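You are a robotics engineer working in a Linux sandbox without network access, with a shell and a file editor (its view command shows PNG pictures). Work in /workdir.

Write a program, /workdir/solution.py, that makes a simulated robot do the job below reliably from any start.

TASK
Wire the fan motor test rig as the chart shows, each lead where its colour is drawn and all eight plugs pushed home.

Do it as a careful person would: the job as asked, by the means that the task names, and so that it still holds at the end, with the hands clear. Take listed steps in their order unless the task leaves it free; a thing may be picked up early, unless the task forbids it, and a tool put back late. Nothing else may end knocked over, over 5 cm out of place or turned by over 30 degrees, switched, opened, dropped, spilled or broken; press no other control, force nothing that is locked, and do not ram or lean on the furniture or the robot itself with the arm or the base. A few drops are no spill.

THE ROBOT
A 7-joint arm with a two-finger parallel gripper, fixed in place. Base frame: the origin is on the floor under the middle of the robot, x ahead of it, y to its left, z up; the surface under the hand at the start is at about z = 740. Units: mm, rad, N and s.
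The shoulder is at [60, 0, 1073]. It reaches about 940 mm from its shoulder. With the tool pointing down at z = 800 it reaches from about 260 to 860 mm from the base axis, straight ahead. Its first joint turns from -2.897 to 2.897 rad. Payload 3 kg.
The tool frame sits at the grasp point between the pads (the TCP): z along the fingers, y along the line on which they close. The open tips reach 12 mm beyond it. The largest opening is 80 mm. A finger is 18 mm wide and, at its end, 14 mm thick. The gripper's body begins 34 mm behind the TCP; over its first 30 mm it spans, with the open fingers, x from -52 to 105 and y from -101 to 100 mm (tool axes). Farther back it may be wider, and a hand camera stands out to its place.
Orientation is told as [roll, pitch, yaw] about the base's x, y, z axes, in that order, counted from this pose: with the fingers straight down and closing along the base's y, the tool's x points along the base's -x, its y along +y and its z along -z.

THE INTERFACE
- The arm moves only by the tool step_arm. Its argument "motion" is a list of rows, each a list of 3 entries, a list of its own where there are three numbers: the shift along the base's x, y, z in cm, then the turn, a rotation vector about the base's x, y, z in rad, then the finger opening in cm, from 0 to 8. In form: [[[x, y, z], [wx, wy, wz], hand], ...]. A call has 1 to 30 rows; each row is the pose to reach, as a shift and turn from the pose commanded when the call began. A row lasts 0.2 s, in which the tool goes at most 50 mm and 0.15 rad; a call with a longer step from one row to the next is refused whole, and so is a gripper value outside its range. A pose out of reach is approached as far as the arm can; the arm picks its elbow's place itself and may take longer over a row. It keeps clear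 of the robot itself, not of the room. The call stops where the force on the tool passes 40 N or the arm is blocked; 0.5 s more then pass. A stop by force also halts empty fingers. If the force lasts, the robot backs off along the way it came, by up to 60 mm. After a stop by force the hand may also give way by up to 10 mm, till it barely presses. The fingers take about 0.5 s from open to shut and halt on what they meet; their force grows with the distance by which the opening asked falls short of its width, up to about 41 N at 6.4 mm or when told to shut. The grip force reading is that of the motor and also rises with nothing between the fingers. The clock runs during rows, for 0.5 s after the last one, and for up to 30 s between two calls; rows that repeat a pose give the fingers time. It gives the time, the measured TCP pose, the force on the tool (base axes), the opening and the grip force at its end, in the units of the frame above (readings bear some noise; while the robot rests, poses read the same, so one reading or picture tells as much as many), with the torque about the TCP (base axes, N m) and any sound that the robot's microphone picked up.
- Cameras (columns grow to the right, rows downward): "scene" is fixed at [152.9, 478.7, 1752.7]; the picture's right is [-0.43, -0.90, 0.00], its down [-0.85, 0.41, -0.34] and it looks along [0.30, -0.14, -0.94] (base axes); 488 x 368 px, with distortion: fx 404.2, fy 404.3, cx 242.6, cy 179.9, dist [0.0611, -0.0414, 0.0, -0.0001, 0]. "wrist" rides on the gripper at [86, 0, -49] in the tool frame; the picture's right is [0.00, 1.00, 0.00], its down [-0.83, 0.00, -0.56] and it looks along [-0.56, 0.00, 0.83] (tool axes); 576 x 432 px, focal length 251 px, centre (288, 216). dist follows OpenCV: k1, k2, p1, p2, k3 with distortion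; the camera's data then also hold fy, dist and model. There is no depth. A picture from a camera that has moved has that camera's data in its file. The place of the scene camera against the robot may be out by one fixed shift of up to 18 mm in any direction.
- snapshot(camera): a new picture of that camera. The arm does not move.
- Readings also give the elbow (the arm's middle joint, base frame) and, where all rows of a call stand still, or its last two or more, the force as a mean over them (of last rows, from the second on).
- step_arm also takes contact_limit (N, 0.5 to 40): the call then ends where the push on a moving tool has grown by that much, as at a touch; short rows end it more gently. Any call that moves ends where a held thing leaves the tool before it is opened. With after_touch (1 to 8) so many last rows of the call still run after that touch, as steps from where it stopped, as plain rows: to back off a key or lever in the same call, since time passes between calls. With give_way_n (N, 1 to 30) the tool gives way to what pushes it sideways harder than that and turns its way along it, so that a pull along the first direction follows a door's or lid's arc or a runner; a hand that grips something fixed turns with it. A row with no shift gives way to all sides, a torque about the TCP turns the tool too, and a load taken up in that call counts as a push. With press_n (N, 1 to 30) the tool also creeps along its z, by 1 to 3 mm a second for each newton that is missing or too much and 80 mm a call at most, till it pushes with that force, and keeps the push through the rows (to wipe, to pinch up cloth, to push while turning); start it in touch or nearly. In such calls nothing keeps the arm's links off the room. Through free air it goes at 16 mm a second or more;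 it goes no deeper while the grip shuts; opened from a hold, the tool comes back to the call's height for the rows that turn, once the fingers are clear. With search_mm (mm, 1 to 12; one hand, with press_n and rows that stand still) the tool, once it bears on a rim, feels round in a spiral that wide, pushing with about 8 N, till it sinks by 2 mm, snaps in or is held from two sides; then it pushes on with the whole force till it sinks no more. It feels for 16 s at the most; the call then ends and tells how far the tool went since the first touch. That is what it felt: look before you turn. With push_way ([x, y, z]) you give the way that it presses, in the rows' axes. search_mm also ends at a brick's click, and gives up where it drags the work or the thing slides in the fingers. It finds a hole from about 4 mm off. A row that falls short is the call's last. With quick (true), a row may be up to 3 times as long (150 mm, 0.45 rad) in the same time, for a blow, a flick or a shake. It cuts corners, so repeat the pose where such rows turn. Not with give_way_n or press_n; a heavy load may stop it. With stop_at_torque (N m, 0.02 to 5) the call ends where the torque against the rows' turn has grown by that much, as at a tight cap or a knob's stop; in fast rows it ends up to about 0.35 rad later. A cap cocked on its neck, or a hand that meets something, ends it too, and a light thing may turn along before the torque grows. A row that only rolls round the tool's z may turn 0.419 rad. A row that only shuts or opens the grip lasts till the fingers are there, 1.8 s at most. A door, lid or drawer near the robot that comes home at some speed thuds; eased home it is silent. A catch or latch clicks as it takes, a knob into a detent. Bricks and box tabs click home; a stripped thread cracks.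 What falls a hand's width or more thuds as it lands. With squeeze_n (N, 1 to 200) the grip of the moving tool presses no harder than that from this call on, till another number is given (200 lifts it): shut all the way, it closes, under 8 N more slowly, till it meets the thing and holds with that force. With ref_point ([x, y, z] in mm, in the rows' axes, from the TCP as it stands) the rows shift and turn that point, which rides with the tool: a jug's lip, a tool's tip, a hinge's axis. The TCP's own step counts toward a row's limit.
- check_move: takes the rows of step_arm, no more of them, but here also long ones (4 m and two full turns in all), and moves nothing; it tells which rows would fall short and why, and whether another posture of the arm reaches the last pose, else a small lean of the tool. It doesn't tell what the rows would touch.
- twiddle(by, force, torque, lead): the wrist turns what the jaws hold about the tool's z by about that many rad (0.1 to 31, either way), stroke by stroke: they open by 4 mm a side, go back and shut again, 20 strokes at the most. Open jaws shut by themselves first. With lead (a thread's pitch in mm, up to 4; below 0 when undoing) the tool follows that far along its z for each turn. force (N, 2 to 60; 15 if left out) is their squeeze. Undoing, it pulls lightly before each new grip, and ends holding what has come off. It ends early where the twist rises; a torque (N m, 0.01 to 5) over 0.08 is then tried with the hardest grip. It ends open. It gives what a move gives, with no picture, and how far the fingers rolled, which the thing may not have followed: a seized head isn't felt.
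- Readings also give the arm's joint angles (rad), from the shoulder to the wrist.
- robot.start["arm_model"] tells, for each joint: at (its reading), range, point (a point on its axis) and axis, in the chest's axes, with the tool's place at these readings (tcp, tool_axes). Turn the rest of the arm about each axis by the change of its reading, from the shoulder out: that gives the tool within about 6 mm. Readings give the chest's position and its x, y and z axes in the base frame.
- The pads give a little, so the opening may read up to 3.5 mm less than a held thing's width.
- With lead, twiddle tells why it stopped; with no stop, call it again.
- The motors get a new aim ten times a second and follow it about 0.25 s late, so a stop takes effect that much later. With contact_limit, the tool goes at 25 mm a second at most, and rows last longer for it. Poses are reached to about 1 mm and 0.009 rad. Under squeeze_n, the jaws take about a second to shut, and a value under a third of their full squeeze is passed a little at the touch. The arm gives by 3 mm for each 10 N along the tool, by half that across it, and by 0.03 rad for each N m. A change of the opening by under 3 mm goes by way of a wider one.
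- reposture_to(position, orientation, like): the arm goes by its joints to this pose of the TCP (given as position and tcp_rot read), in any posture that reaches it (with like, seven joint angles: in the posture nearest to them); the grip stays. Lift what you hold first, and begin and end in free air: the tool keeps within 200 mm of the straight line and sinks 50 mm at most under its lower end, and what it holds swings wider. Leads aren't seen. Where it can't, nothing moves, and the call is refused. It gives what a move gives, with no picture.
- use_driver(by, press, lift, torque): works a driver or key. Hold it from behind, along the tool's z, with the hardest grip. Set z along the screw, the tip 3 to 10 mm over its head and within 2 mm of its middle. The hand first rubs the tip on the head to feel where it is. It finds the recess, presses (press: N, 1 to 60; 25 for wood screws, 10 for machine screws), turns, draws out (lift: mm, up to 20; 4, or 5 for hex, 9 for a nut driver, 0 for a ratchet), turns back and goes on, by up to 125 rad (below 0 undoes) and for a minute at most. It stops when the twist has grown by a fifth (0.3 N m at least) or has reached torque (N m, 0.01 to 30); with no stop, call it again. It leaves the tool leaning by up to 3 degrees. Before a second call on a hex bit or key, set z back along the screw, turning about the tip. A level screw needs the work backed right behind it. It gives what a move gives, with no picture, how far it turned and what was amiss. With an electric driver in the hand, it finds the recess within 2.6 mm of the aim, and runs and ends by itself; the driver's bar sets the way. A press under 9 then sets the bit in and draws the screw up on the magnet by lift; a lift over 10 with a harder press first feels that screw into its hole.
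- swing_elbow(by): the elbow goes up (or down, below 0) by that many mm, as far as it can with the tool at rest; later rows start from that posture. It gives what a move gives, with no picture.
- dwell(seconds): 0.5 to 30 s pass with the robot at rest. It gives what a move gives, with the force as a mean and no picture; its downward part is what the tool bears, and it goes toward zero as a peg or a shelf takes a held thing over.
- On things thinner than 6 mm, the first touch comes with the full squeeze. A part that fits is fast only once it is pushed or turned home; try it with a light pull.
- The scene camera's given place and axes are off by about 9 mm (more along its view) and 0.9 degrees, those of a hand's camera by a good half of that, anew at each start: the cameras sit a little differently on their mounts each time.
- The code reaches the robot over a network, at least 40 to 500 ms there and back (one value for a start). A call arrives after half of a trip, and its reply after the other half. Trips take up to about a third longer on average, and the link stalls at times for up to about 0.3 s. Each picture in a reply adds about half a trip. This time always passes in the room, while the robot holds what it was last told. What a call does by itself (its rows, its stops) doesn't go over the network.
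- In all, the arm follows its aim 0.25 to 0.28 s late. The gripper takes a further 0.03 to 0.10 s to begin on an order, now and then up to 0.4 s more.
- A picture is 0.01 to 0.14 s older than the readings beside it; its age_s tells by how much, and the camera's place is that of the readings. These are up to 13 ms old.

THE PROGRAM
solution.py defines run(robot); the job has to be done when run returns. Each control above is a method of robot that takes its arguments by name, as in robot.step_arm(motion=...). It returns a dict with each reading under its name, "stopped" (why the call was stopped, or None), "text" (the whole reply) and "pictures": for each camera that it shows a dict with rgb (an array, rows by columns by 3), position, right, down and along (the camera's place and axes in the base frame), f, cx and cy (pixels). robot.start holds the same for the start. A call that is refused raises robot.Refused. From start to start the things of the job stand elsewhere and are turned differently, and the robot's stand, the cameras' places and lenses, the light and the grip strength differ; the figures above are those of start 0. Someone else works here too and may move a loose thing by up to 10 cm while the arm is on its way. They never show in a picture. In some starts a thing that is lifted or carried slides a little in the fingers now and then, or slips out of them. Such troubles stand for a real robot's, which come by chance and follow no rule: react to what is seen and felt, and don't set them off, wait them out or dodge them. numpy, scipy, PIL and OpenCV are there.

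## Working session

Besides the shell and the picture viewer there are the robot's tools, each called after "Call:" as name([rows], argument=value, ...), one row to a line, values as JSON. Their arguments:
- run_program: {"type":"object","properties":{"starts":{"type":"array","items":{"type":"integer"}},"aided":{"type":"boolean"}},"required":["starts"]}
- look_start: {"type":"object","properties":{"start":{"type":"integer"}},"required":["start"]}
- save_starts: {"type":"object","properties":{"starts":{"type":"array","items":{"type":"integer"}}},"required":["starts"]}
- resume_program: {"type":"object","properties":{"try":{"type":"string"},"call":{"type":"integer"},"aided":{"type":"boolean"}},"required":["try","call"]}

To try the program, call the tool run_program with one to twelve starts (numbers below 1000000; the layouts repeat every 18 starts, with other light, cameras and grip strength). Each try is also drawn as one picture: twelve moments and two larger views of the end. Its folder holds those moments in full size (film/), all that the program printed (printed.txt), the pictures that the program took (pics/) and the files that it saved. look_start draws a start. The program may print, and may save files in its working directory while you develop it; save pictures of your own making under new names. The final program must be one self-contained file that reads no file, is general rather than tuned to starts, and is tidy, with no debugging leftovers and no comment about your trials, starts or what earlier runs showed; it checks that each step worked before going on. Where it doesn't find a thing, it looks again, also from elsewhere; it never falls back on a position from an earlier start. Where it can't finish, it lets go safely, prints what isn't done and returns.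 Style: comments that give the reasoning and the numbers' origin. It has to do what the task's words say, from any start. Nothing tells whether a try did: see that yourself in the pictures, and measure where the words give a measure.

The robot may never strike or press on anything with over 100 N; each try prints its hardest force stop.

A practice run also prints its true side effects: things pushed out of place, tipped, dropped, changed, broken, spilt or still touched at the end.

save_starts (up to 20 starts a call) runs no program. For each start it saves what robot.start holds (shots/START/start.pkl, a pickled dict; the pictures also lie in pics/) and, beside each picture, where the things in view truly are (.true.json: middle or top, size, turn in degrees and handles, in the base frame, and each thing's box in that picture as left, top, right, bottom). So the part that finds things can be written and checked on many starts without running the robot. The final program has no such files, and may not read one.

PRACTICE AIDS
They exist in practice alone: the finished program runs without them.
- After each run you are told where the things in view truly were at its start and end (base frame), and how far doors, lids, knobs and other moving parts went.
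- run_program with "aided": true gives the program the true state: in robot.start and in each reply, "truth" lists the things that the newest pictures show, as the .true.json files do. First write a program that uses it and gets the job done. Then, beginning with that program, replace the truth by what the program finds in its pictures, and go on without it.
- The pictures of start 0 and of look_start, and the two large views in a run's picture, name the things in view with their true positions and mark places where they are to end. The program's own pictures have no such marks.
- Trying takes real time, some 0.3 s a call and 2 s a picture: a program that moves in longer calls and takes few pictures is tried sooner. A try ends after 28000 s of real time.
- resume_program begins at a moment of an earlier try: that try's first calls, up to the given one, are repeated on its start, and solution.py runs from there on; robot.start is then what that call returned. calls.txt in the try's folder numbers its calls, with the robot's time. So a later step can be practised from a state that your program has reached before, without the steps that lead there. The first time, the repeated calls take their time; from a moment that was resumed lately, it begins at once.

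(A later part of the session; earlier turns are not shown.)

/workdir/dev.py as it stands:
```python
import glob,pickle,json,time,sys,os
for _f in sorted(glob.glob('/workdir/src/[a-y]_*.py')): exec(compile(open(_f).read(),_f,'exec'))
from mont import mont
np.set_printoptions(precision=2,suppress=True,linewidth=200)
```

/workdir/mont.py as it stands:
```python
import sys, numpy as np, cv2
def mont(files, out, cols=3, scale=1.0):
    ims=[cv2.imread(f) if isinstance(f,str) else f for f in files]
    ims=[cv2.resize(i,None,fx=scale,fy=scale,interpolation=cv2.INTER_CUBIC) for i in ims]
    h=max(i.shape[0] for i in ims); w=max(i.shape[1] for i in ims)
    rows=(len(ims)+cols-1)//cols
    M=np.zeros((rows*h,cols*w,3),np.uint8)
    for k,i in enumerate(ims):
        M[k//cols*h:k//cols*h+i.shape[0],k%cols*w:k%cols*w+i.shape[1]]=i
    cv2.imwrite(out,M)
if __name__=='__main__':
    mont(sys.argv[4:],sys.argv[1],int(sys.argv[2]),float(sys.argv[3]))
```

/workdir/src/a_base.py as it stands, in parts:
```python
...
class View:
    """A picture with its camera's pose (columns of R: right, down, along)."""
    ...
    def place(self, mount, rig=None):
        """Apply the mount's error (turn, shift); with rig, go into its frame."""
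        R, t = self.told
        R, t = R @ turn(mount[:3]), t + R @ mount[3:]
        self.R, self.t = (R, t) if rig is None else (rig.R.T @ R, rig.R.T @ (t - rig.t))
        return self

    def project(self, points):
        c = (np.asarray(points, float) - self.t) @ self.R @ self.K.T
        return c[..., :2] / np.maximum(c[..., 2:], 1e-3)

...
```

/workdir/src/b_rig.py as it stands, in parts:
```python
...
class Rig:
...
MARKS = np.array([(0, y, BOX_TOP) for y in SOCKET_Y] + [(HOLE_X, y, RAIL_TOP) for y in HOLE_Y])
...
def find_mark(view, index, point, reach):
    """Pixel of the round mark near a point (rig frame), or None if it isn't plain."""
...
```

View /workdir/v/m.png

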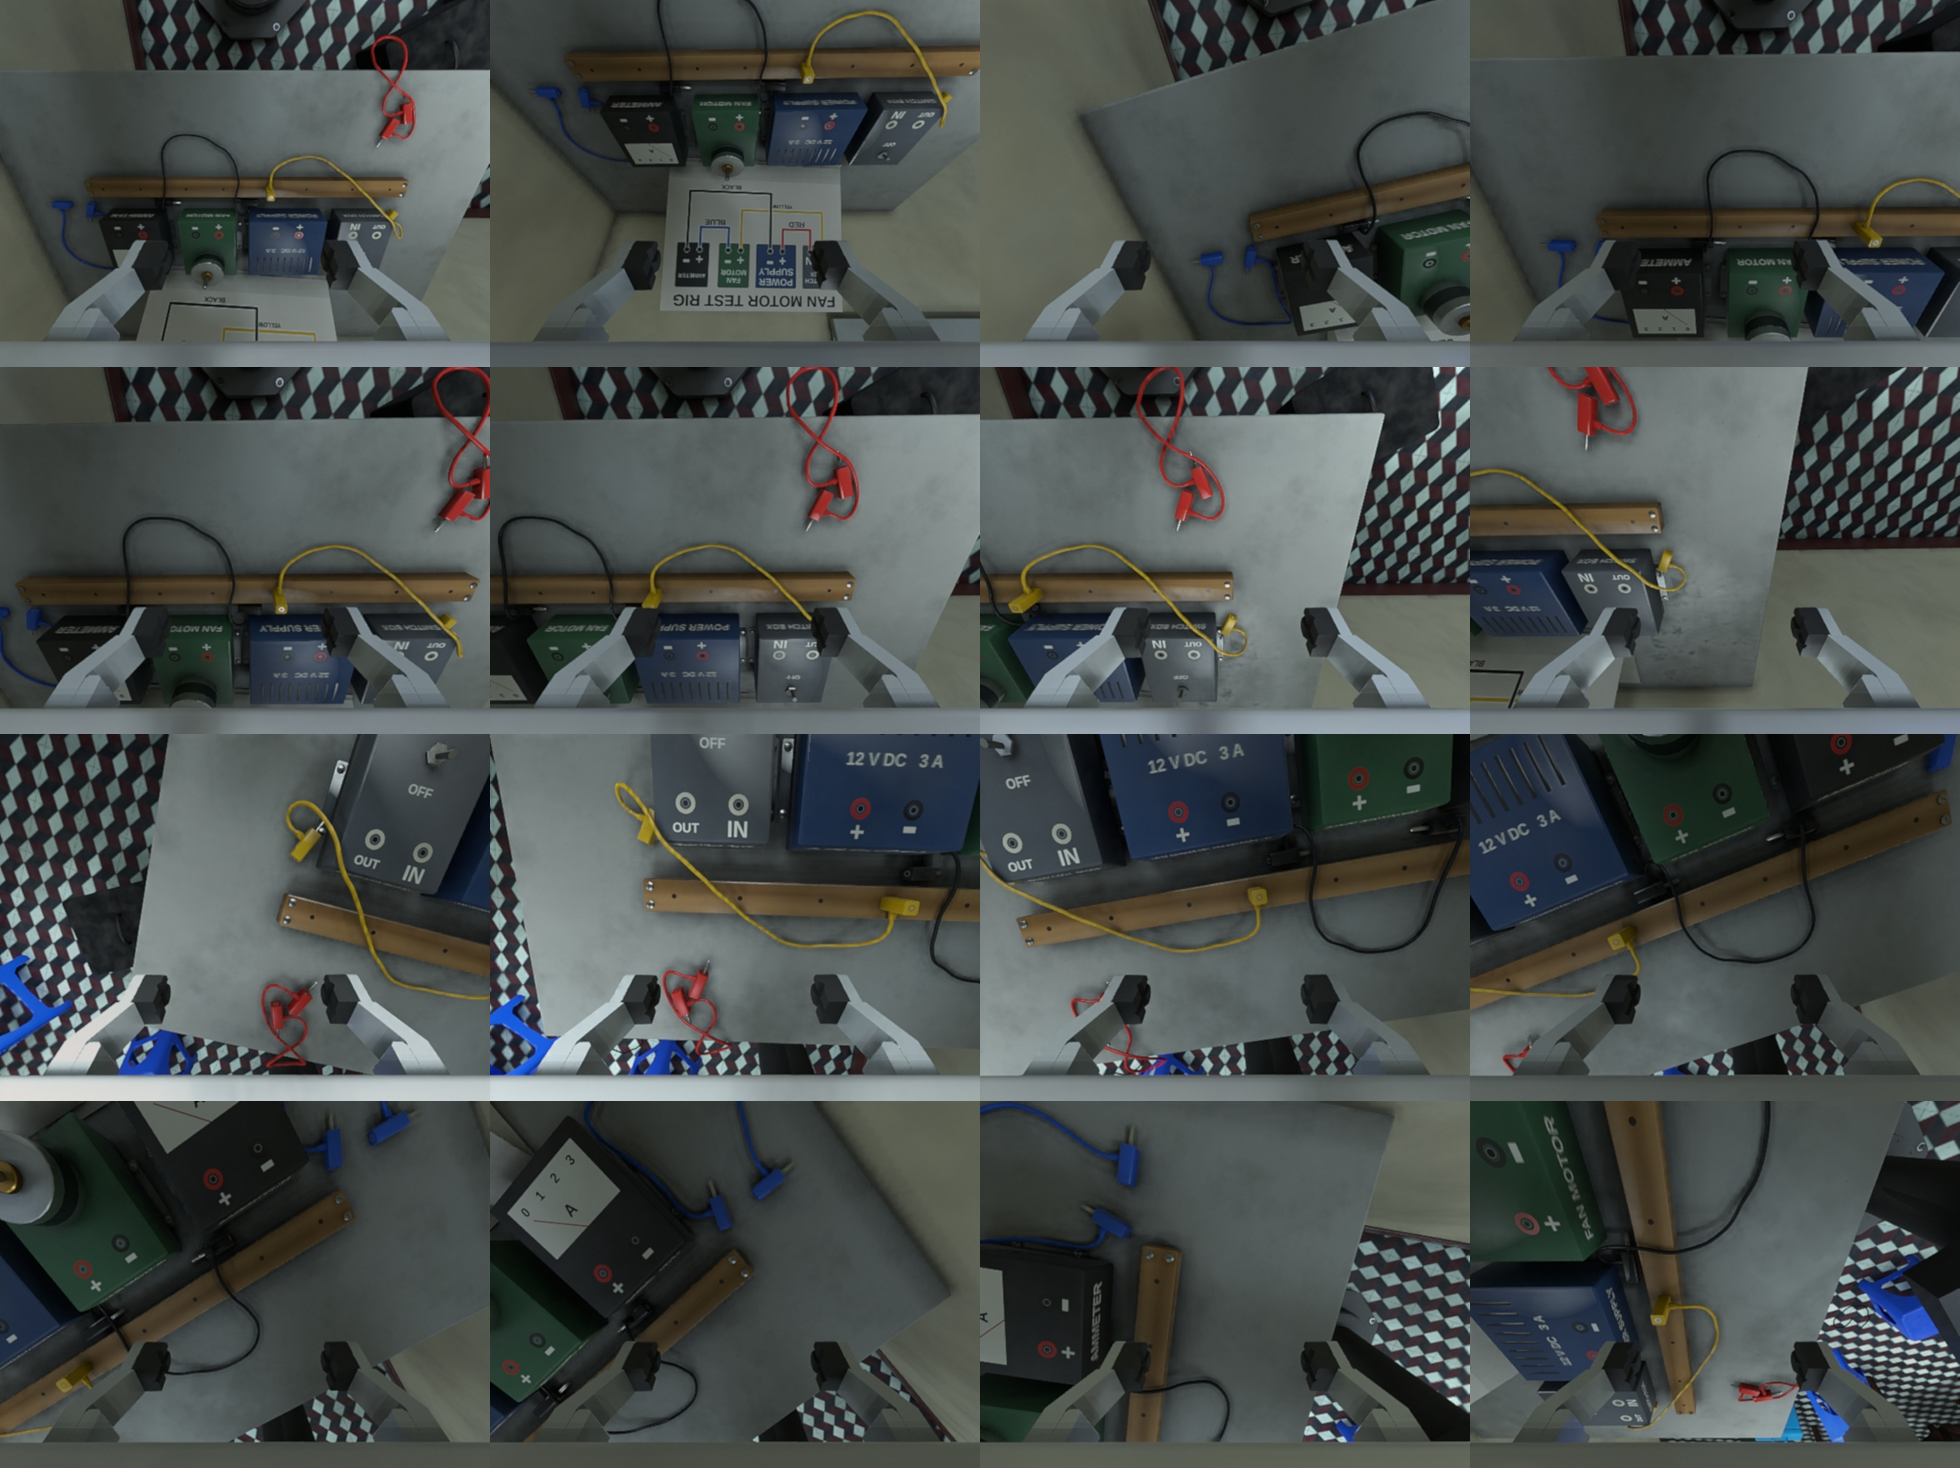

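```bash
cd /workdir && cat >> src/b_rig.py <<'EOF'


def calibrate(views, rig, mount):
    """Fit the rig's pose and the hand camera's mount to the marks in the views.

    Returns (rig, mount, number of marks that agree within half a pixel)."""
    agree = 0
    for reach in (14.0, 5.0, 2.5):
        seen = [(k, i, find_mark(view.place(mount, rig), i, mark, reach))
                for k, view in enumerate(views) for i, mark in enumerate(MARKS)]
        seen = [(k, i, *pixel) for k, i, pixel in seen if pixel is not None]
        if len(seen) < 8:
            return rig, mount, 0
        seen = np.array(seen)
        which, index = seen[:, 0].astype(int), seen[:, 1].astype(int)

        def misses(x):
            out, trial = np.zeros((len(seen), 2)), Rig(*x[6:])
            for k in np.unique(which):
                pick = which == k
                out[pick] = views[k].place(x[:6], trial).project(MARKS[index[pick]]) - seen[pick, 2:]
            # The task gives the mount's error as some 5 mm and 0.01 rad.
            return np.r_[out.ravel(), 0.3 * x[:6] / [0.01, 0.01, 0.01, 5, 5, 5]]

        x = np.r_[mount, rig.pose]
        for loss, scale in (("soft_l1", 0.5), ("cauchy", 0.3)):
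            x = least_squares(misses, x, loss=loss, f_scale=scale, x_scale="jac").x
        mount, rig = x[:6], Rig(*x[6:])
        agree = int((np.abs(misses(x)[:-6]).reshape(-1, 2).max(1) < 0.5).sum())
    for view in views:
        view.place(mount, rig)
    return rig, mount, agree
EOF
cat > mkcache.py <<'EOF'
from dev import *
os.makedirs('cache',exist_ok=True)
for s in (54,55,56,57,58,59,24,61,62,63,64,65,66,67,32,69,70,71):
    L=pickle.load(open(glob.glob(f'runs/*_start{s}/log.pkl')[-1],'rb'))
    V=[View(l['pic']) for l in L]
    t=time.time()
    rig,mount,n=calibrate(V,Rig(*L[0]['rig']),np.zeros(6))
    T={}
    for c in('scene','wrist'):
        j=json.load(open(f'shots/{s%18}/pics/000_{c}.true.json'))
        for o in (j if isinstance(j,list) else j.get('things',j)):
            T[o['name']]=o
    print(s%18,s,n,mount[:3]*1000,mount[3:],rig.pose,round(time.time()-t,1))
    pickle.dump(dict(pics=[l['pic'] for l in L],tags=[l['tag'] for l in L],rig=rig.pose,mount=mount,T=T,s=s),open(f'cache/{s%18}.pkl','wb'))
print(T)
EOF
python mkcache.py
```

```text
0 54 141 [-11.02   0.56  -6.07] [-0.13  3.43  1.43] [574.02 466.72 741.21   0.79] 8.2
1 55 108 [ 2.12 -2.03  2.26] [ -0.29   3.36 -12.61] [504.4  466.48 741.49   0.79] 7.0
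2 56 126 [  5.25   0.91 -11.7 ] [ 1.38 -1.94  0.79] [572.98 397.3  741.03   0.78] 6.6
3 57 142 [ 9.76  7.13 -1.59] [2.33 1.97 5.56] [572.93 396.97 741.46   0.78] 8.0
4 58 109 [-0.01  8.73  4.09] [2.49 1.61 2.15] [575.23 540.06 741.77   0.79] 7.2
5 59 64 [-3.35  7.09 -6.62] [-6.71 -0.3  14.14] [574.76 467.37 743.15   0.78] 7.5
6 24 134 [-3.99 -4.47 -8.13] [-8.07 -2.55 -0.1 ] [502.97 398.9  741.04   0.79] 8.1
7 61 129 [-7.01 -6.06 -6.08] [-4.78 -4.74 -2.71] [539.7  502.67 741.15   0.79] 8.6
8 62 144 [14.13 -3.85  7.42] [ 1.1  -2.55  1.4 ] [610.88 361.99 741.11   0.79] 8.6
9 63 144 [-5.36  8.16  4.32] [-1.18 -4.19 -3.12] [502.91 468.34 740.61   0.79] 8.7
10 64 52 [-2.2  -7.23 -7.82] [-0.92 -3.76 -3.63] [ 635.69 -174.88  741.11    0.  ] 9.0
11 65 139 [ 3.9  -5.67  3.36] [-7.03 -3.53  1.81] [502.97 398.12 741.16   0.79] 8.7
12 66 115 [ 3.55  1.82 -7.28] [ 0.39  5.42 -0.88] [610.77 360.48 741.78   0.79] 9.0
13 67 109 [-0.27 -7.73  4.28] [3.55 0.91 1.04] [609.2  432.17 741.16   0.79] 7.9
14 32 111 [-9.68  4.26 -5.21] [ 1.49 -0.63  6.59] [608.52 501.91 741.32   0.79] 8.1
15 69 147 [-3.07 -5.56  5.65] [-3.13 -3.92 -4.24] [540.06 502.67 742.03   0.79] 7.5
16 70 129 [-4.78  3.81 -4.18] [-0.74 -1.02 -0.76] [608.41 502.83 741.46   0.78] 8.0
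17 71 143 [-5.32 -2.99 -7.58] [ 0.79  1.78 -6.16] [537.9  362.17 740.91   0.79] 6.8
{'red test lead': {'name': 'red test lead', 'centre': [395.0, 432.0, 763.0], 'corners': [[282.0, 584.0, 747.0], [267.0, 567.0, 752.0], [499.0, 325.0, 771.0], [537.0, 336.0, 755.0]], 'top_z': 772.0, 'box': [393, 29, 576, 192]}, 'red plug': {'name': 'red plug', 'centre': [522.0, 316.0, 747.0], 'size': [14.0, 23.0, 52.0], 'yaw': -155.0, 'tilt': 90, 'foot_top_z': [740.0, 754.0], 'box': [368, 157, 404, 188]}, 'yellow test lead': {'name': 'yellow test lead', 'centre': [388.0, 363.0, 758.0], 'corners': [[320.0, 355.0, 749.0], [371.0, 294.0, 749.0], [495.0, 350.0, 771.0], [394.0, 462.0, 749.0]], 'top_z': 773.0, 'box': [394, 0, 554, 167]}, 'yellow plug': {'name': 'yellow plug', 'centre': [498.0, 341.0, 766.0], 'size': [14.0, 23.0, 52.0], 'yaw': -165.0, 'tilt': 6, 'foot_top_z': [739.0, 793.0], 'box': [404, 157, 428, 182]}, 'blue test lead': {'name': 'blue test lead', 'centre': [647.0, 120.0, 760.0], 'corners': [[587.0, 244.0, 768.0], [675.0, 27.0, 758.0], [749.0, 81.0, 742.0], [589.0, 246.0, 759.0]], 'top_z': 786.0, 'box': [193, 221, 332, 287]}, 'blue plug': {'name': 'blue plug', 'centre': [732.0, 113.0, 750.0], 'size': [14.0, 23.0, 52.0], 'yaw': 64.0, 'tilt': 68, 'foot_top_z': [731.0, 769.0], 'box': [245, 272, 262, 297]}, 'black test lead': {'name': 'black test lead', 'centre': [529.0, 224.0, 761.0], 'corners': [[458.0, 276.0, 771.0], [448.0, 230.0, 745.0], [658.0, 182.0, 764.0], [653.0, 200.0, 761.0]], 'top_z': 780.0, 'box': [280, 114, 375, 260]}, 'black plug': {'name': 'black plug', 'centre': [658.0, 172.0, 762.0], 'size': [14.0, 23.0, 52.0], 'yaw': -175.0, 'tilt': 28, 'foot_top_z': [734.0, 790.0], 'box': [273, 249, 289, 276]}}
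```

```bash
cd /workdir && cat >> dev.py <<'EOF'
def load(l):
    d=pickle.load(open(f'/workdir/cache/{l}.pkl','rb')); rig=Rig(*d['rig'])
    V=[View(p).place(d['mount'],rig) for p in d['pics']]
    for v,t in zip(V,d['tags']): v.tag=t
    return V,rig,d
EOF
cat > t3.py <<'EOF'
from dev import *
for l in (5,10,1):
    V,rig,d=load(l)
    print('layout',l)
    for k,v in enumerate(V):
        e=[]
        for i,m in enumerate(MARKS):
            px=find_mark(v,i,m,4)
            if px is not None: e.append(px-v.project(m))
        e=np.array(e).reshape(-1,2)
        print(k,v.tag,len(e),np.median(e,0) if len(e) else '',e.std(0) if len(e) else '',d['pics'][k]['age_s'],d['pics'][k]['f'],d['pics'][k].get('dist'))
EOF
python t3.py; cat shots/1/pics/000_scene.true.json | head -c 1500
```

```text
layout 5
0 over 13 [-1.03 -0.86] [0.38 0.51] 0.134 250.7 None
1 chart 13 [-0.92 -0.  ] [0.36 0.15] 0.111 250.7 None
2 B 4 [-1.11  0.7 ] [1.13 1.34] 0.112 250.7 None
3 B 9 [ 0.5  -0.01] [0.26 0.2 ] 0.127 250.7 None
4 B 14 [0.47 0.15] [0.5  0.14] 0.142 250.7 None
5 B 12 [ 0.05 -0.29] [0.3  0.16] 0.134 250.7 None
6 B 7 [-0.    0.18] [0.19 0.18] 0.116 250.7 None
7 B 5 [-0.3   0.28] [0.11 0.07] 0.14 250.7 None
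8 A 5 [-0.4   0.81] [0.37 0.35] 0.14 250.7 None
9 A 7 [-0.15 -0.03] [0.08 0.06] 0.132 250.7 None
10 A 11 [0.57 0.01] [0.19 0.23] 0.114 250.7 None
11 A 9 [-0.01  0.01] [0.15 0.09] 0.112 250.7 None
12 A 7 [ 0.18 -0.35] [0.21 0.16] 0.131 250.7 None
13 A 5 [ 0.12 -0.71] [0.19 0.11] 0.112 250.7 None
14 c 4 [-1.07  0.51] [0.13 0.25] 0.138 250.7 None
15 c 7 [-0.58  0.33] [0.24 0.28] 0.121 250.7 None
16 c 9 [-0.24 -0.27] [0.84 0.27] 0.118 250.7 None
layout 10
0 over 13 [-0.77  0.23] [0.86 0.57] 0.116 250.7 None
1 chart 11 [-0.65  0.03] [0.13 0.05] 0.112 250.7 None
2 B 3 [-1.    0.58] [0.36 0.28] 0.125 250.7 None
3 B 9 [-0.02  0.39] [0.09 0.08] 0.113 250.7 None
4 B 13 [ 0.65 -0.4 ] [0.3 0.2] 0.134 250.7 None
5 B 9 [ 0.85 -0.23] [0.31 0.09] 0.111 250.7 None
6 B 7 [0.07 0.14] [0.1  0.09] 0.127 250.7 None
7 B 5 [ 0.03 -0.14] [0.01 0.06] 0.137 250.7 None
8 A 4 [-0.17  0.1 ] [0.09 0.06] 0.129 250.7 None
9 A 7 [-0.16 -0.04] [0.08 0.05] 0.124 250.7 None
10 A 10 [-0.15 -0.02] [0.44 0.09] 0.129 250.7 None
11 A 9 [ 0.49 -0.52] [0.95 0.47] 0.116 250.7 None
12 A 6 [1.   0.32] [0.22 0.56] 0.136 250.7 None
13 A 5 [0.2  0.29] [0.13 0.11] 0.129 250.7 None
14 c 3 [-0.33  1.22] [0.07 0.11] 0.107 250.7 None
15 c 7 [-0.12 -0.93] [0.22 0.27] 0.125 250.7 None
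16 c 6 [-0.06  0.25] [0.21 0.23] 0.109 250.7 None
layout 1
0 over 14 [-0.19 -0.04] [0.17 0.23] 0.053 250.7 None
1 chart 14 [-0.44 -0.07] [0.53 0.49] 0.049 250.7 None
2 B 4 [-0.51 -0.73] [0.26 0.07] 0.056 250.7 None
3 B 9 [0.17 0.14] [0.06 0.08] 0.033 250.7 None
4 B 10 [ 0.41 -0.03] [0.1  0.09] 0.054 250.7 None
5 B 8 [0.08 0.15] [0.28 0.1 ] 0.032 250.7 None
6 B 5 [0.06 0.03] [0.12 0.14] 0.053 250.7 None
7 B 6 [-0.22 -0.03] [0.5  0.23] 0.041 250.7 None
8 A 5 [-0.26  0.36] [0.06 0.1 ] 0.043 250.7 None
9 A 8 [ 0.06 -0.03] [0.26 0.15] 0.03 250.7 None
10 A 11 [-0.15  0.02] [0.12 0.14] 0.044 250.7 None
11 A 10 [ 0.28 -0.31] [0.36 0.16] 0.041 250.7 None
12 A 8 [-0.03 -0.07] [0.09 0.21] 0.03 250.7 None
13 A 5 [ 0.17 -0.78] [0.22 0.24] 0.051 250.7 None
14 c 4 [-0.13  0.59] [0.16 0.11] 0.037 250.7 None
15 c 7 [-0.03  0.04] [0.12 0.2 ] 0.023 250.7 None
16 c 8 [0.06 0.03] [0.26 0.12] 0.039 250.7 None
{"time_s": 0.0, "things": [{"name": "red test lead", "centre": [139.0, 456.0, 739.0], "corners": [[160.0, 544.0, 744.0], [90.0, 402.0, 710.0], [125.0, 388.0, 712.0], [185.0, 521.0, 749.0]], "top_z": 758.0, "box": [149, 297, 264, 355]}, {"name": "red plug", "centre": [152.0, 494.0, 747.0], "size": [14.0, 23.0, 52.0], "yaw": 136.0, "tilt": 90, "foot_top_z": [740.0, 754.0], "box": [166, 306, 202, 323]}, {"name": "red plug", "centre": [192.0, 514.0, 748.0], "size": [14.0, 23.0, 52.0], "yaw": 113.0, "tilt": 90, "foot_top_z": [740.0, 757.0], "box": [163, 287, 184, 309]}, {"name": "yellow test lead", "centre": [308.0, 556.0, 767.0], "corners": [[277.0, 710.0, 752.0], [363.0, 418.0, 759.0], [402.0, 429.0, 774.0], [285.0, 714.0, 764.0]], "top_z": 795.0, "box": [36, 208, 213, 285]}, {"name": "yellow plug", "centre": [287.0, 681.0, 747.0], "size": [14.0, 23.0, 52.0], "yaw": 98.0, "tilt": 90, "foot_top_z":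 [740.0, 754.0], "box": [54, 268, 74, 290]}, {"name": "yellow plug", "centre": [409.0, 436.0, 770.0], "size": [14.0, 23.0, 52.0], "yaw": -45.0, "tilt": 0, "foot_top_z": [744.0, 796.0], "box": [191, 196, 202, 215]}, {"name": "blue test lead", "centre": [797.0, 271.0, 750.0], "corners": [[707.0, 245.0, 745.0], [757.0, 174.0, 747.0], [864.0, 257.0, 742.0], [801.0, 349.0, 756.0]], "top_z": 773.0, "box": [227, 135, 271, 155]}, {"name": "blue plug", "centre": [718.0, 225.0, 747.0], "size": [14.0, 23.0, 52.0], "yaw": -68.0, "tilt": 90, "foot_top_z": [739.0, 755.0], "box": [254, 147, 267, 156]}
```

```bash
cd /workdir && cat > t4.py <<'EOF'
from dev import *
for l in range(18):
    d=pickle.load(open(f'cache/{l}.pkl','rb')); T=[]
    for c in('scene','wrist'):
        for o in json.load(open(f'shots/{l}/pics/000_{c}.true.json'))['things']:
            if 'plug' in o['name'] and not any(o['name']==t['name'] and o['centre']==t['centre'] for t in T): T.append(o)
    d['T']=T; pickle.dump(d,open(f'cache/{l}.pkl','wb'))
    rig=Rig(*d['rig'])
    print(l,' | '.join('%s %d,%d,%d t%d'%(o['name'][:3],*((np.array(o['centre'])-[*rig.t[:2],740])@rig.R),o['tilt']) for o in sorted(T,key=lambda o:o['name'])))
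ims=[]
for l in range(18):
    V,rig,d=load(l); ims.append(V[0].rgb[20:360,:,::-1].copy())
mont(ims[:9],'v/m.png',3,1.15); mont(ims[9:],'v/m2.png',3,1.15)
EOF
python t4.py
```

```text
0 bla -42,-96,7 t90 | bla -34,0,26 t14 | blu -41,-390,7 t90 | blu -52,-250,7 t90 | red -39,382,7 t90 | red -52,201,7 t91 | yel -71,347,8 t90 | yel -51,129,7 t90
1 bla -47,0,9 t75 | bla -46,-157,12 t90 | blu -19,-321,7 t90 | blu -37,-388,7 t90 | red -229,268,7 t90 | red -187,254,8 t90 | yel -2,305,7 t90 | yel -89,45,30 t0
2 bla -32,-151,8 t91 | bla -54,-330,7 t90 | blu -58,-373,7 t90 | blu -45,-423,14 t70 | red -16,167,31 t0 | red -58,216,29 t9 | yel -88,114,30 t0 | yel -46,-205,7 t90
3 bla -139,-326,13 t104 | bla -52,-81,7 t90 | blu -90,-384,8 t90 | blu -54,-376,9 t90 | red -44,92,7 t90 | red -119,345,8 t90 | yel -55,-17,33 t16 | yel -50,14,24 t24
4 bla -48,-90,26 t6 | bla -74,-330,7 t90 | blu -49,70,9 t90 | blu -132,-315,7 t90 | red -53,252,23 t26 | red -46,7,13 t89 | yel -53,191,7 t90 | yel 2,353,7 t90
5 bla -30,-410,7 t90 | bla -65,-367,7 t90 | blu -4,-153,10 t90 | blu -50,-226,12 t87 | red -101,392,7 t90 | red -67,415,7 t90 | yel -10,312,7 t90 | yel -24,-11,26 t9
6 bla -90,-45,30 t0 | bla -54,-139,27 t15 | blu -51,-342,8 t90 | blu -70,-247,30 t0 | red -47,90,26 t1 | red -47,248,7 t90 | yel -21,164,26 t3 | yel -46,-33,26 t5
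7 bla -45,-86,7 t90 | bla -47,-277,8 t90 | blu -104,-349,7 t90 | blu -89,-275,30 t0 | red -49,327,7 t90 | red -47,188,7 t90 | yel -46,18,26 t7 | yel -150,332,7 t90
8 bla -50,-281,7 t90 | bla -52,-204,8 t91 | blu -54,-355,7 t90 | blu -67,-235,30 t3 | red 28,312,7 t90 | red 89,315,7 t90 | yel 12,-145,26 t7 | yel -60,-82,30 t0
9 bla -49,126,9 t86 | bla -65,-131,30 t2 | blu -60,-264,30 t0 | blu -53,-44,11 t84 | red -3,357,7 t90 | red 36,326,8 t90 | yel -54,158,26 t12 | yel -47,35,7 t90
10 bla -58,-161,29 t1 | bla -87,-116,29 t0 | blu -47,-40,25 t7 | blu -133,-349,6 t90 | red -93,119,30 t84 | red -44,-9,6 t90 | yel -50,-228,6 t90 | yel -53,46,28 t4
11 bla -48,36,7 t90 | bla -51,-275,26 t3 | blu -107,-356,7 t90 | blu -2,-158,26 t8 | red -79,352,7 t90 | red -66,278,30 t2 | yel -5,370,7 t90 | yel -48,91,9 t90
12 bla -63,-102,30 t2 | bla -15,-5,26 t10 | blu -97,-349,7 t90 | blu -46,-267,7 t90 | red 108,381,7 t90 | red 58,373,7 t90 | yel -47,-64,7 t90 | yel -28,173,23 t20
13 bla -41,-16,14 t91 | bla -12,-144,26 t7 | blu -97,-352,7 t90 | blu -49,-159,10 t90 | red 11,318,7 t90 | red -39,185,26 t4 | yel -44,118,9 t88 | yel -88,44,30 t0
14 bla -114,-365,7 t90 | bla -87,-115,30 t0 | blu -47,-133,8 t90 | red -107,340,7 t90 | red -48,192,13 t67 | yel -58,160,30 t1 | yel -56,-20,29 t5
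15 bla -152,-11,7 t90 | bla -119,-52,7 t90 | blu -216,-378,7 t90 | blu -133,-356,7 t90 | red -3,309,7 t90 | red -49,-35,8 t90 | yel -127,369,7 t90 | yel -57,48,28 t15
16 bla -183,-59,15 t65 | bla -158,-87,7 t90 | blu -43,-94,12 t99 | blu -58,-167,26 t7 | red -192,360,9 t78 | red -142,322,8 t90 | yel -51,339,7 t90 | yel -46,-27,7 t90
17 bla -45,-78,8 t90 | bla -49,-219,22 t28 | blu -24,-148,7 t90 | blu -38,-313,10 t68 | red -15,339,7 t90 | red -43,-21,7 t90 | yel -54,171,8 t91 | yel -43,13,26 t6
```

View /workdir/v/m.png

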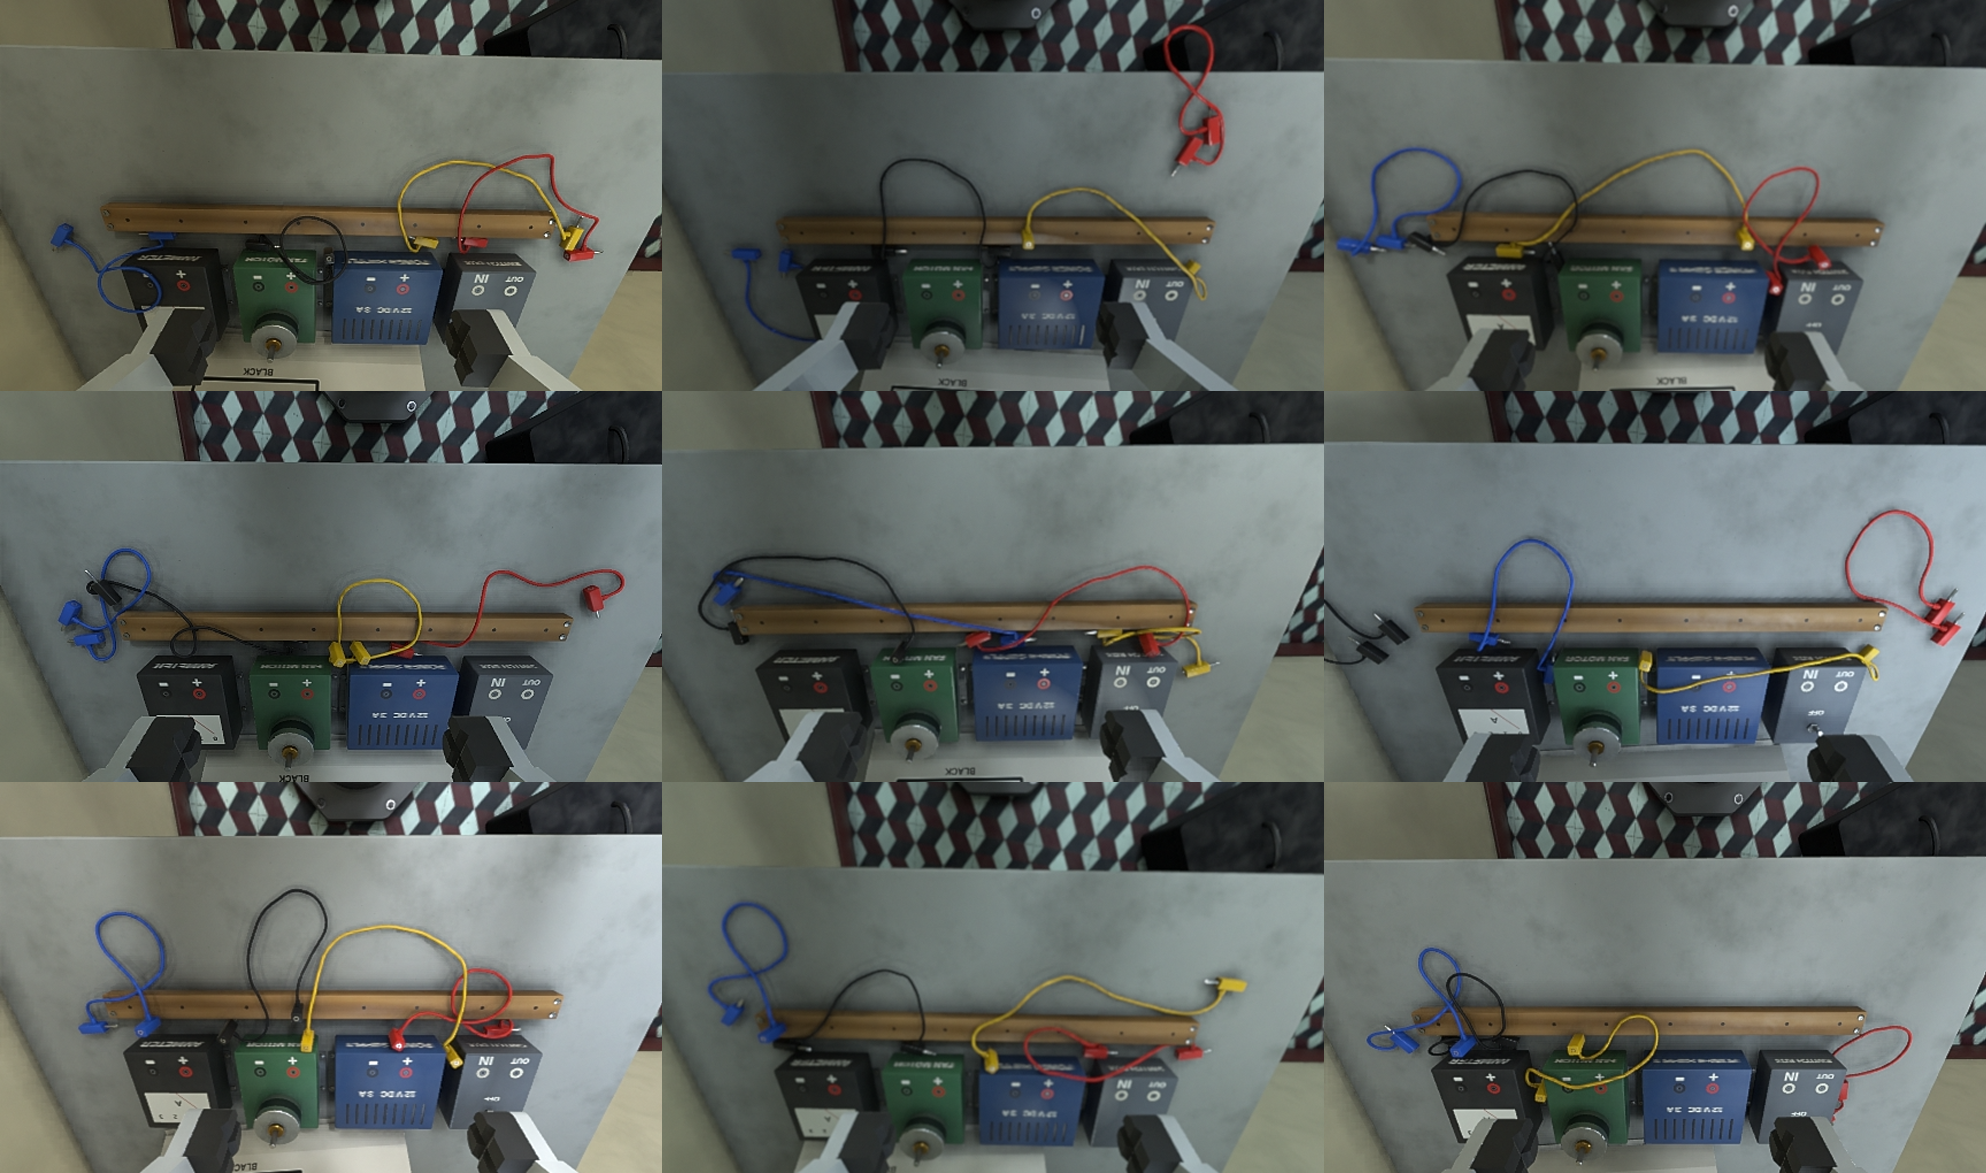

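View /workdir/v/m2.png

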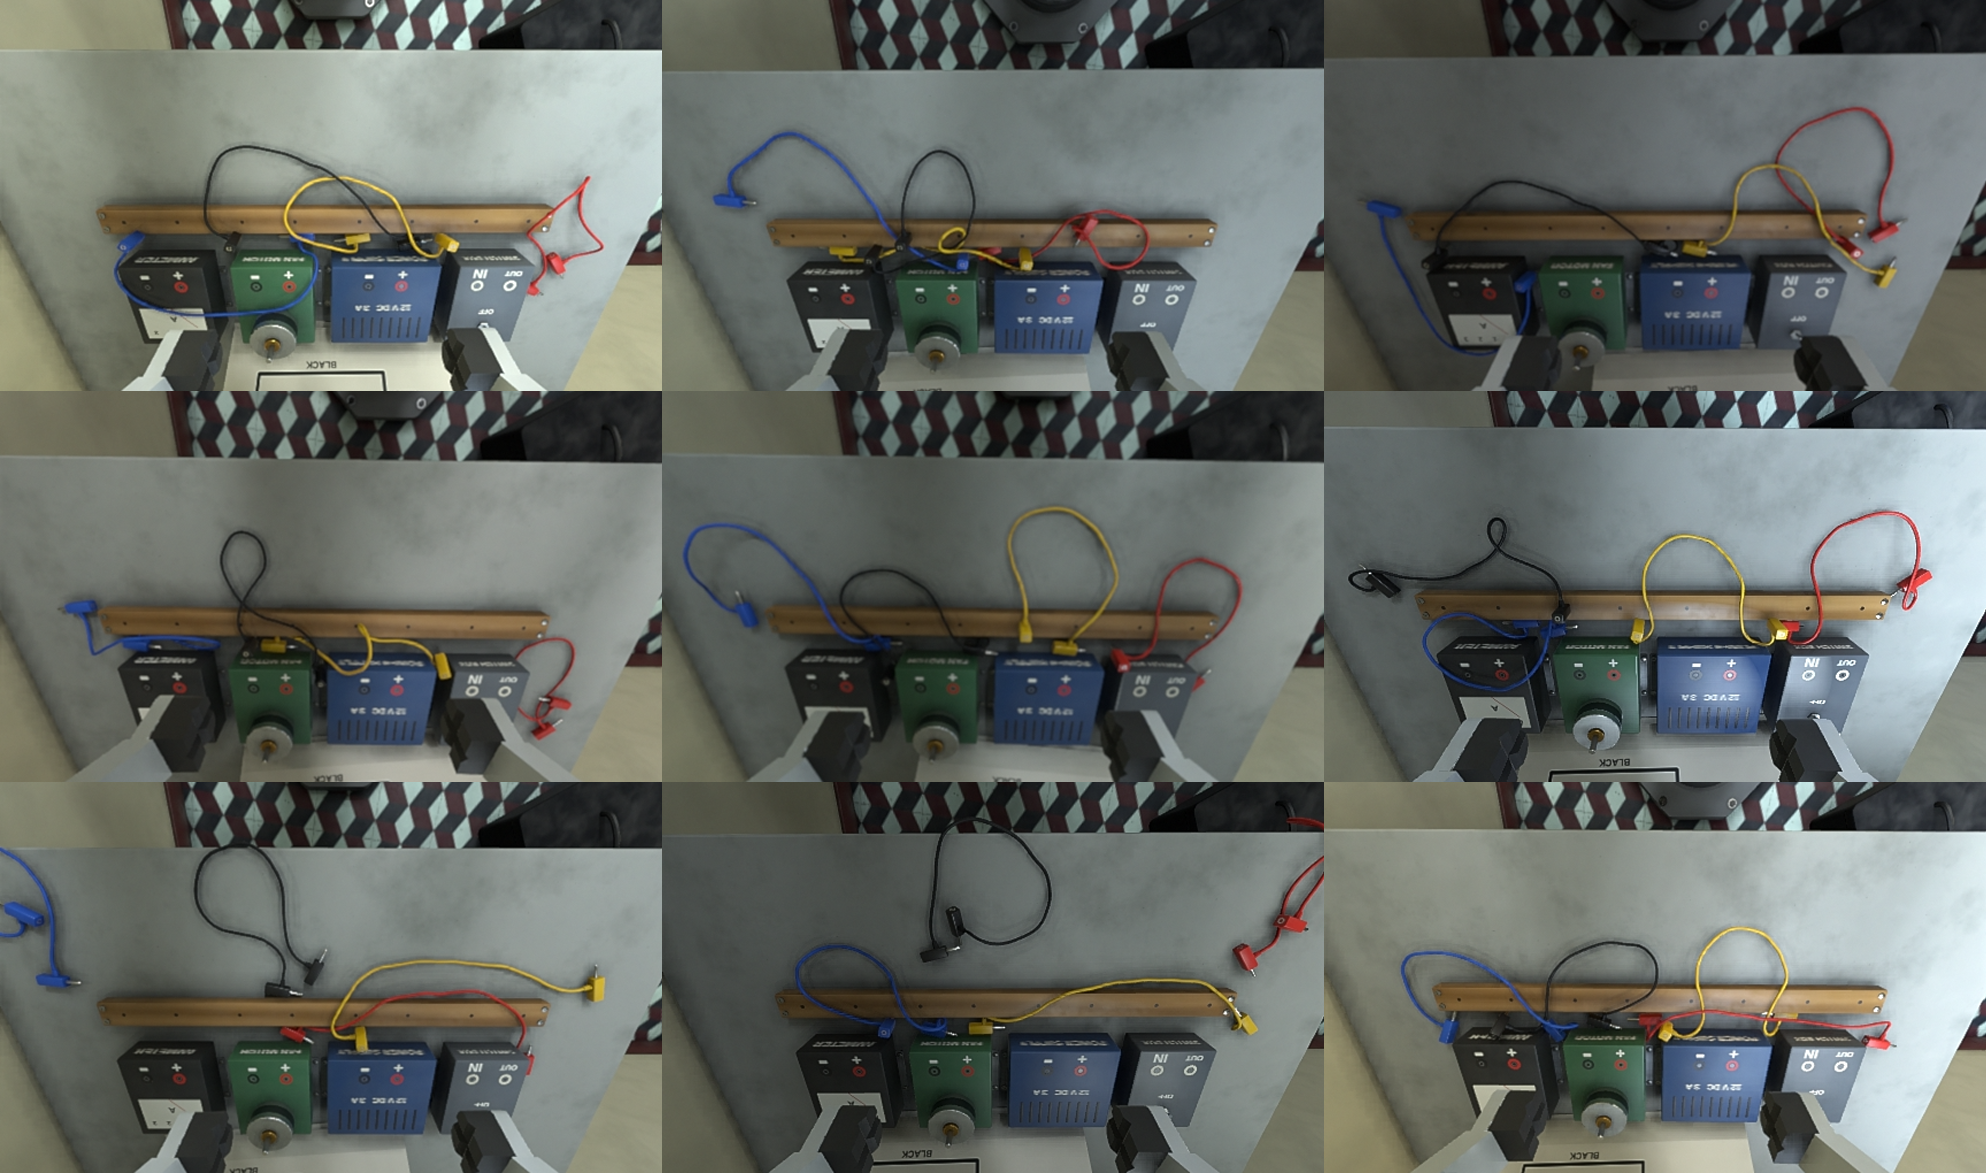

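```bash
cd /workdir && cat > t5.py <<'EOF'
from dev import *
ims=[]
for l in (0,3,4,8,11,12,13,17):
    V,rig,d=load(l)
    for o in [o for o in d['T'] if 'black' in o['name']][:2]:
        c=(np.array(o['centre'])-[*rig.t[:2],740])@rig.R
        if abs(c[0]+45)>35: continue
        vs=[v for v in V if v.tag in'AB' and ((v.project(c)>30)&(v.project(c)<[540,330])).all()]
        vs=sorted(vs,key=lambda v:(v.tag!='A',np.linalg.norm(v.t-c)))
        vs=[v for v in vs if v.tag=='A'][:3]+[v for v in vs if v.tag=='B'][:2]
        row=[]
        for v in vs:
            im=cv2.getRectSubPix(v.rgb,(90,70),tuple(v.project(c)))
            row.append((255*(im[...,::-1]/255.)**0.55).astype('u1'))
        while len(row)<5: row.append(row[0]*0)
        ims+=row
mont(ims,'v/m.png',10,2.1)
EOF
python t5.py
```

```text
(no output)
```

View /workdir/v/m.png

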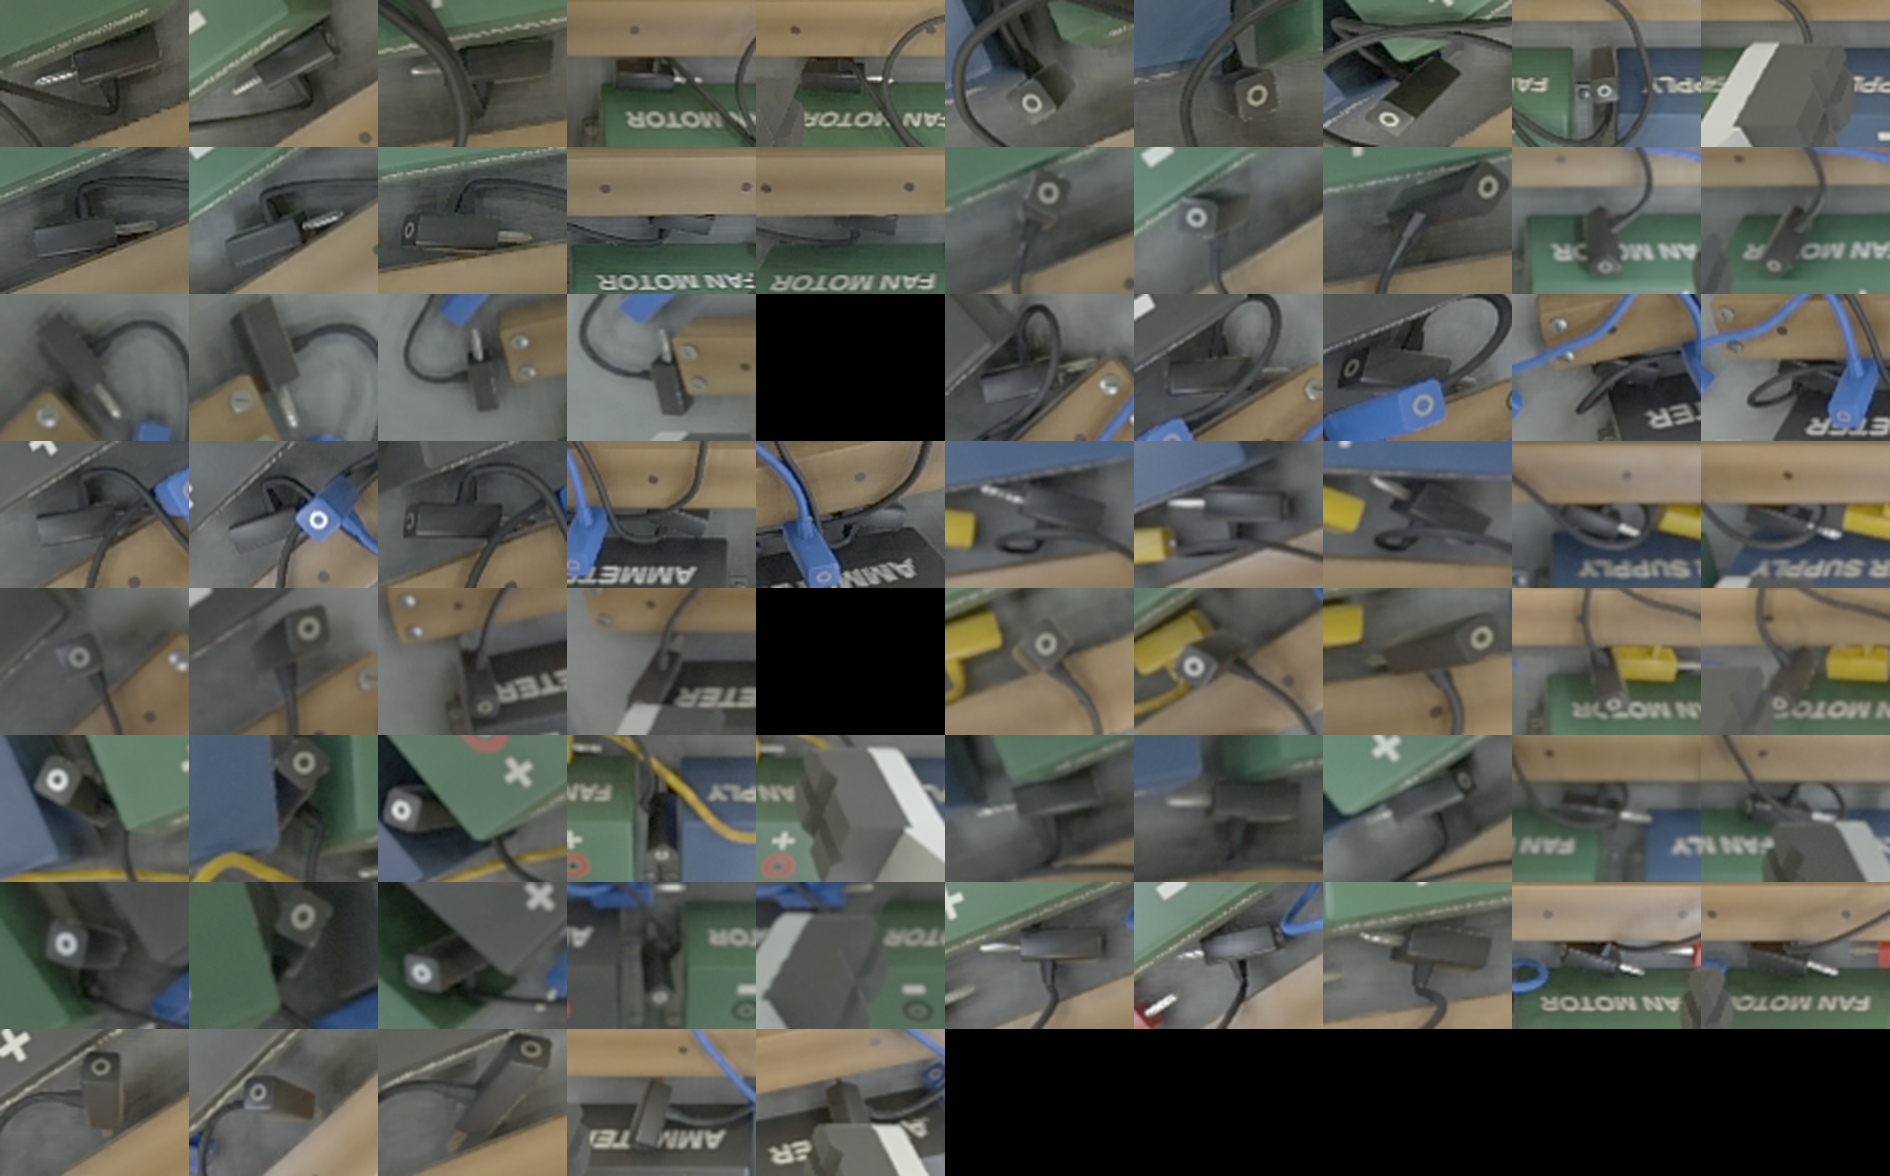

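```bash
cd /workdir && ls runs/008_start15 runs/008_start15/film runs/008_start15/pics | head -60; python -c "
import cv2,glob
for f in sorted(glob.glob('runs/008_start15/film/*'))[:2]: print(f,cv2.imread(f).shape)
"; python mont.py v/m.png 3 1.0 $(ls runs/008_start15/film/* | sed -n '3,11p')
```

```text
runs/008_start15:
calls.txt
film
film.png
log.pkl
pics
printed.txt
solution.py

runs/008_start15/film:
00_0s.png
01_5s.png
02_10s.png
03_17s.png
04_19s.png
05_25s.png
06_28s.png
07_33s.png
08_36s.png
09_44s.png
10_48s.png
11_50s.png

runs/008_start15/pics:
000_scene.json
000_scene.png
000_wrist.json
000_wrist.png
004_wrist.json
004_wrist.png
007_wrist.json
007_wrist.png
010_wrist.json
010_wrist.png
011_scene.json
011_scene.png
014_wrist.json
014_wrist.png
018_wrist.json
018_wrist.png
019_scene.json
019_scene.png
021_wrist.json
021_wrist.png
023_wrist.json
023_wrist.png
026_wrist.json
026_wrist.png
028_wrist.json
028_wrist.png
029_scene.json
029_scene.png
031_wrist.json
031_wrist.png
032_scene.json
032_scene.png
034_wrist.json
034_wrist.png
035_scene.json
035_scene.png
runs/008_start15/film/00_0s.png (400, 640, 3)
runs/008_start15/film/01_5s.png (400, 640, 3)
```

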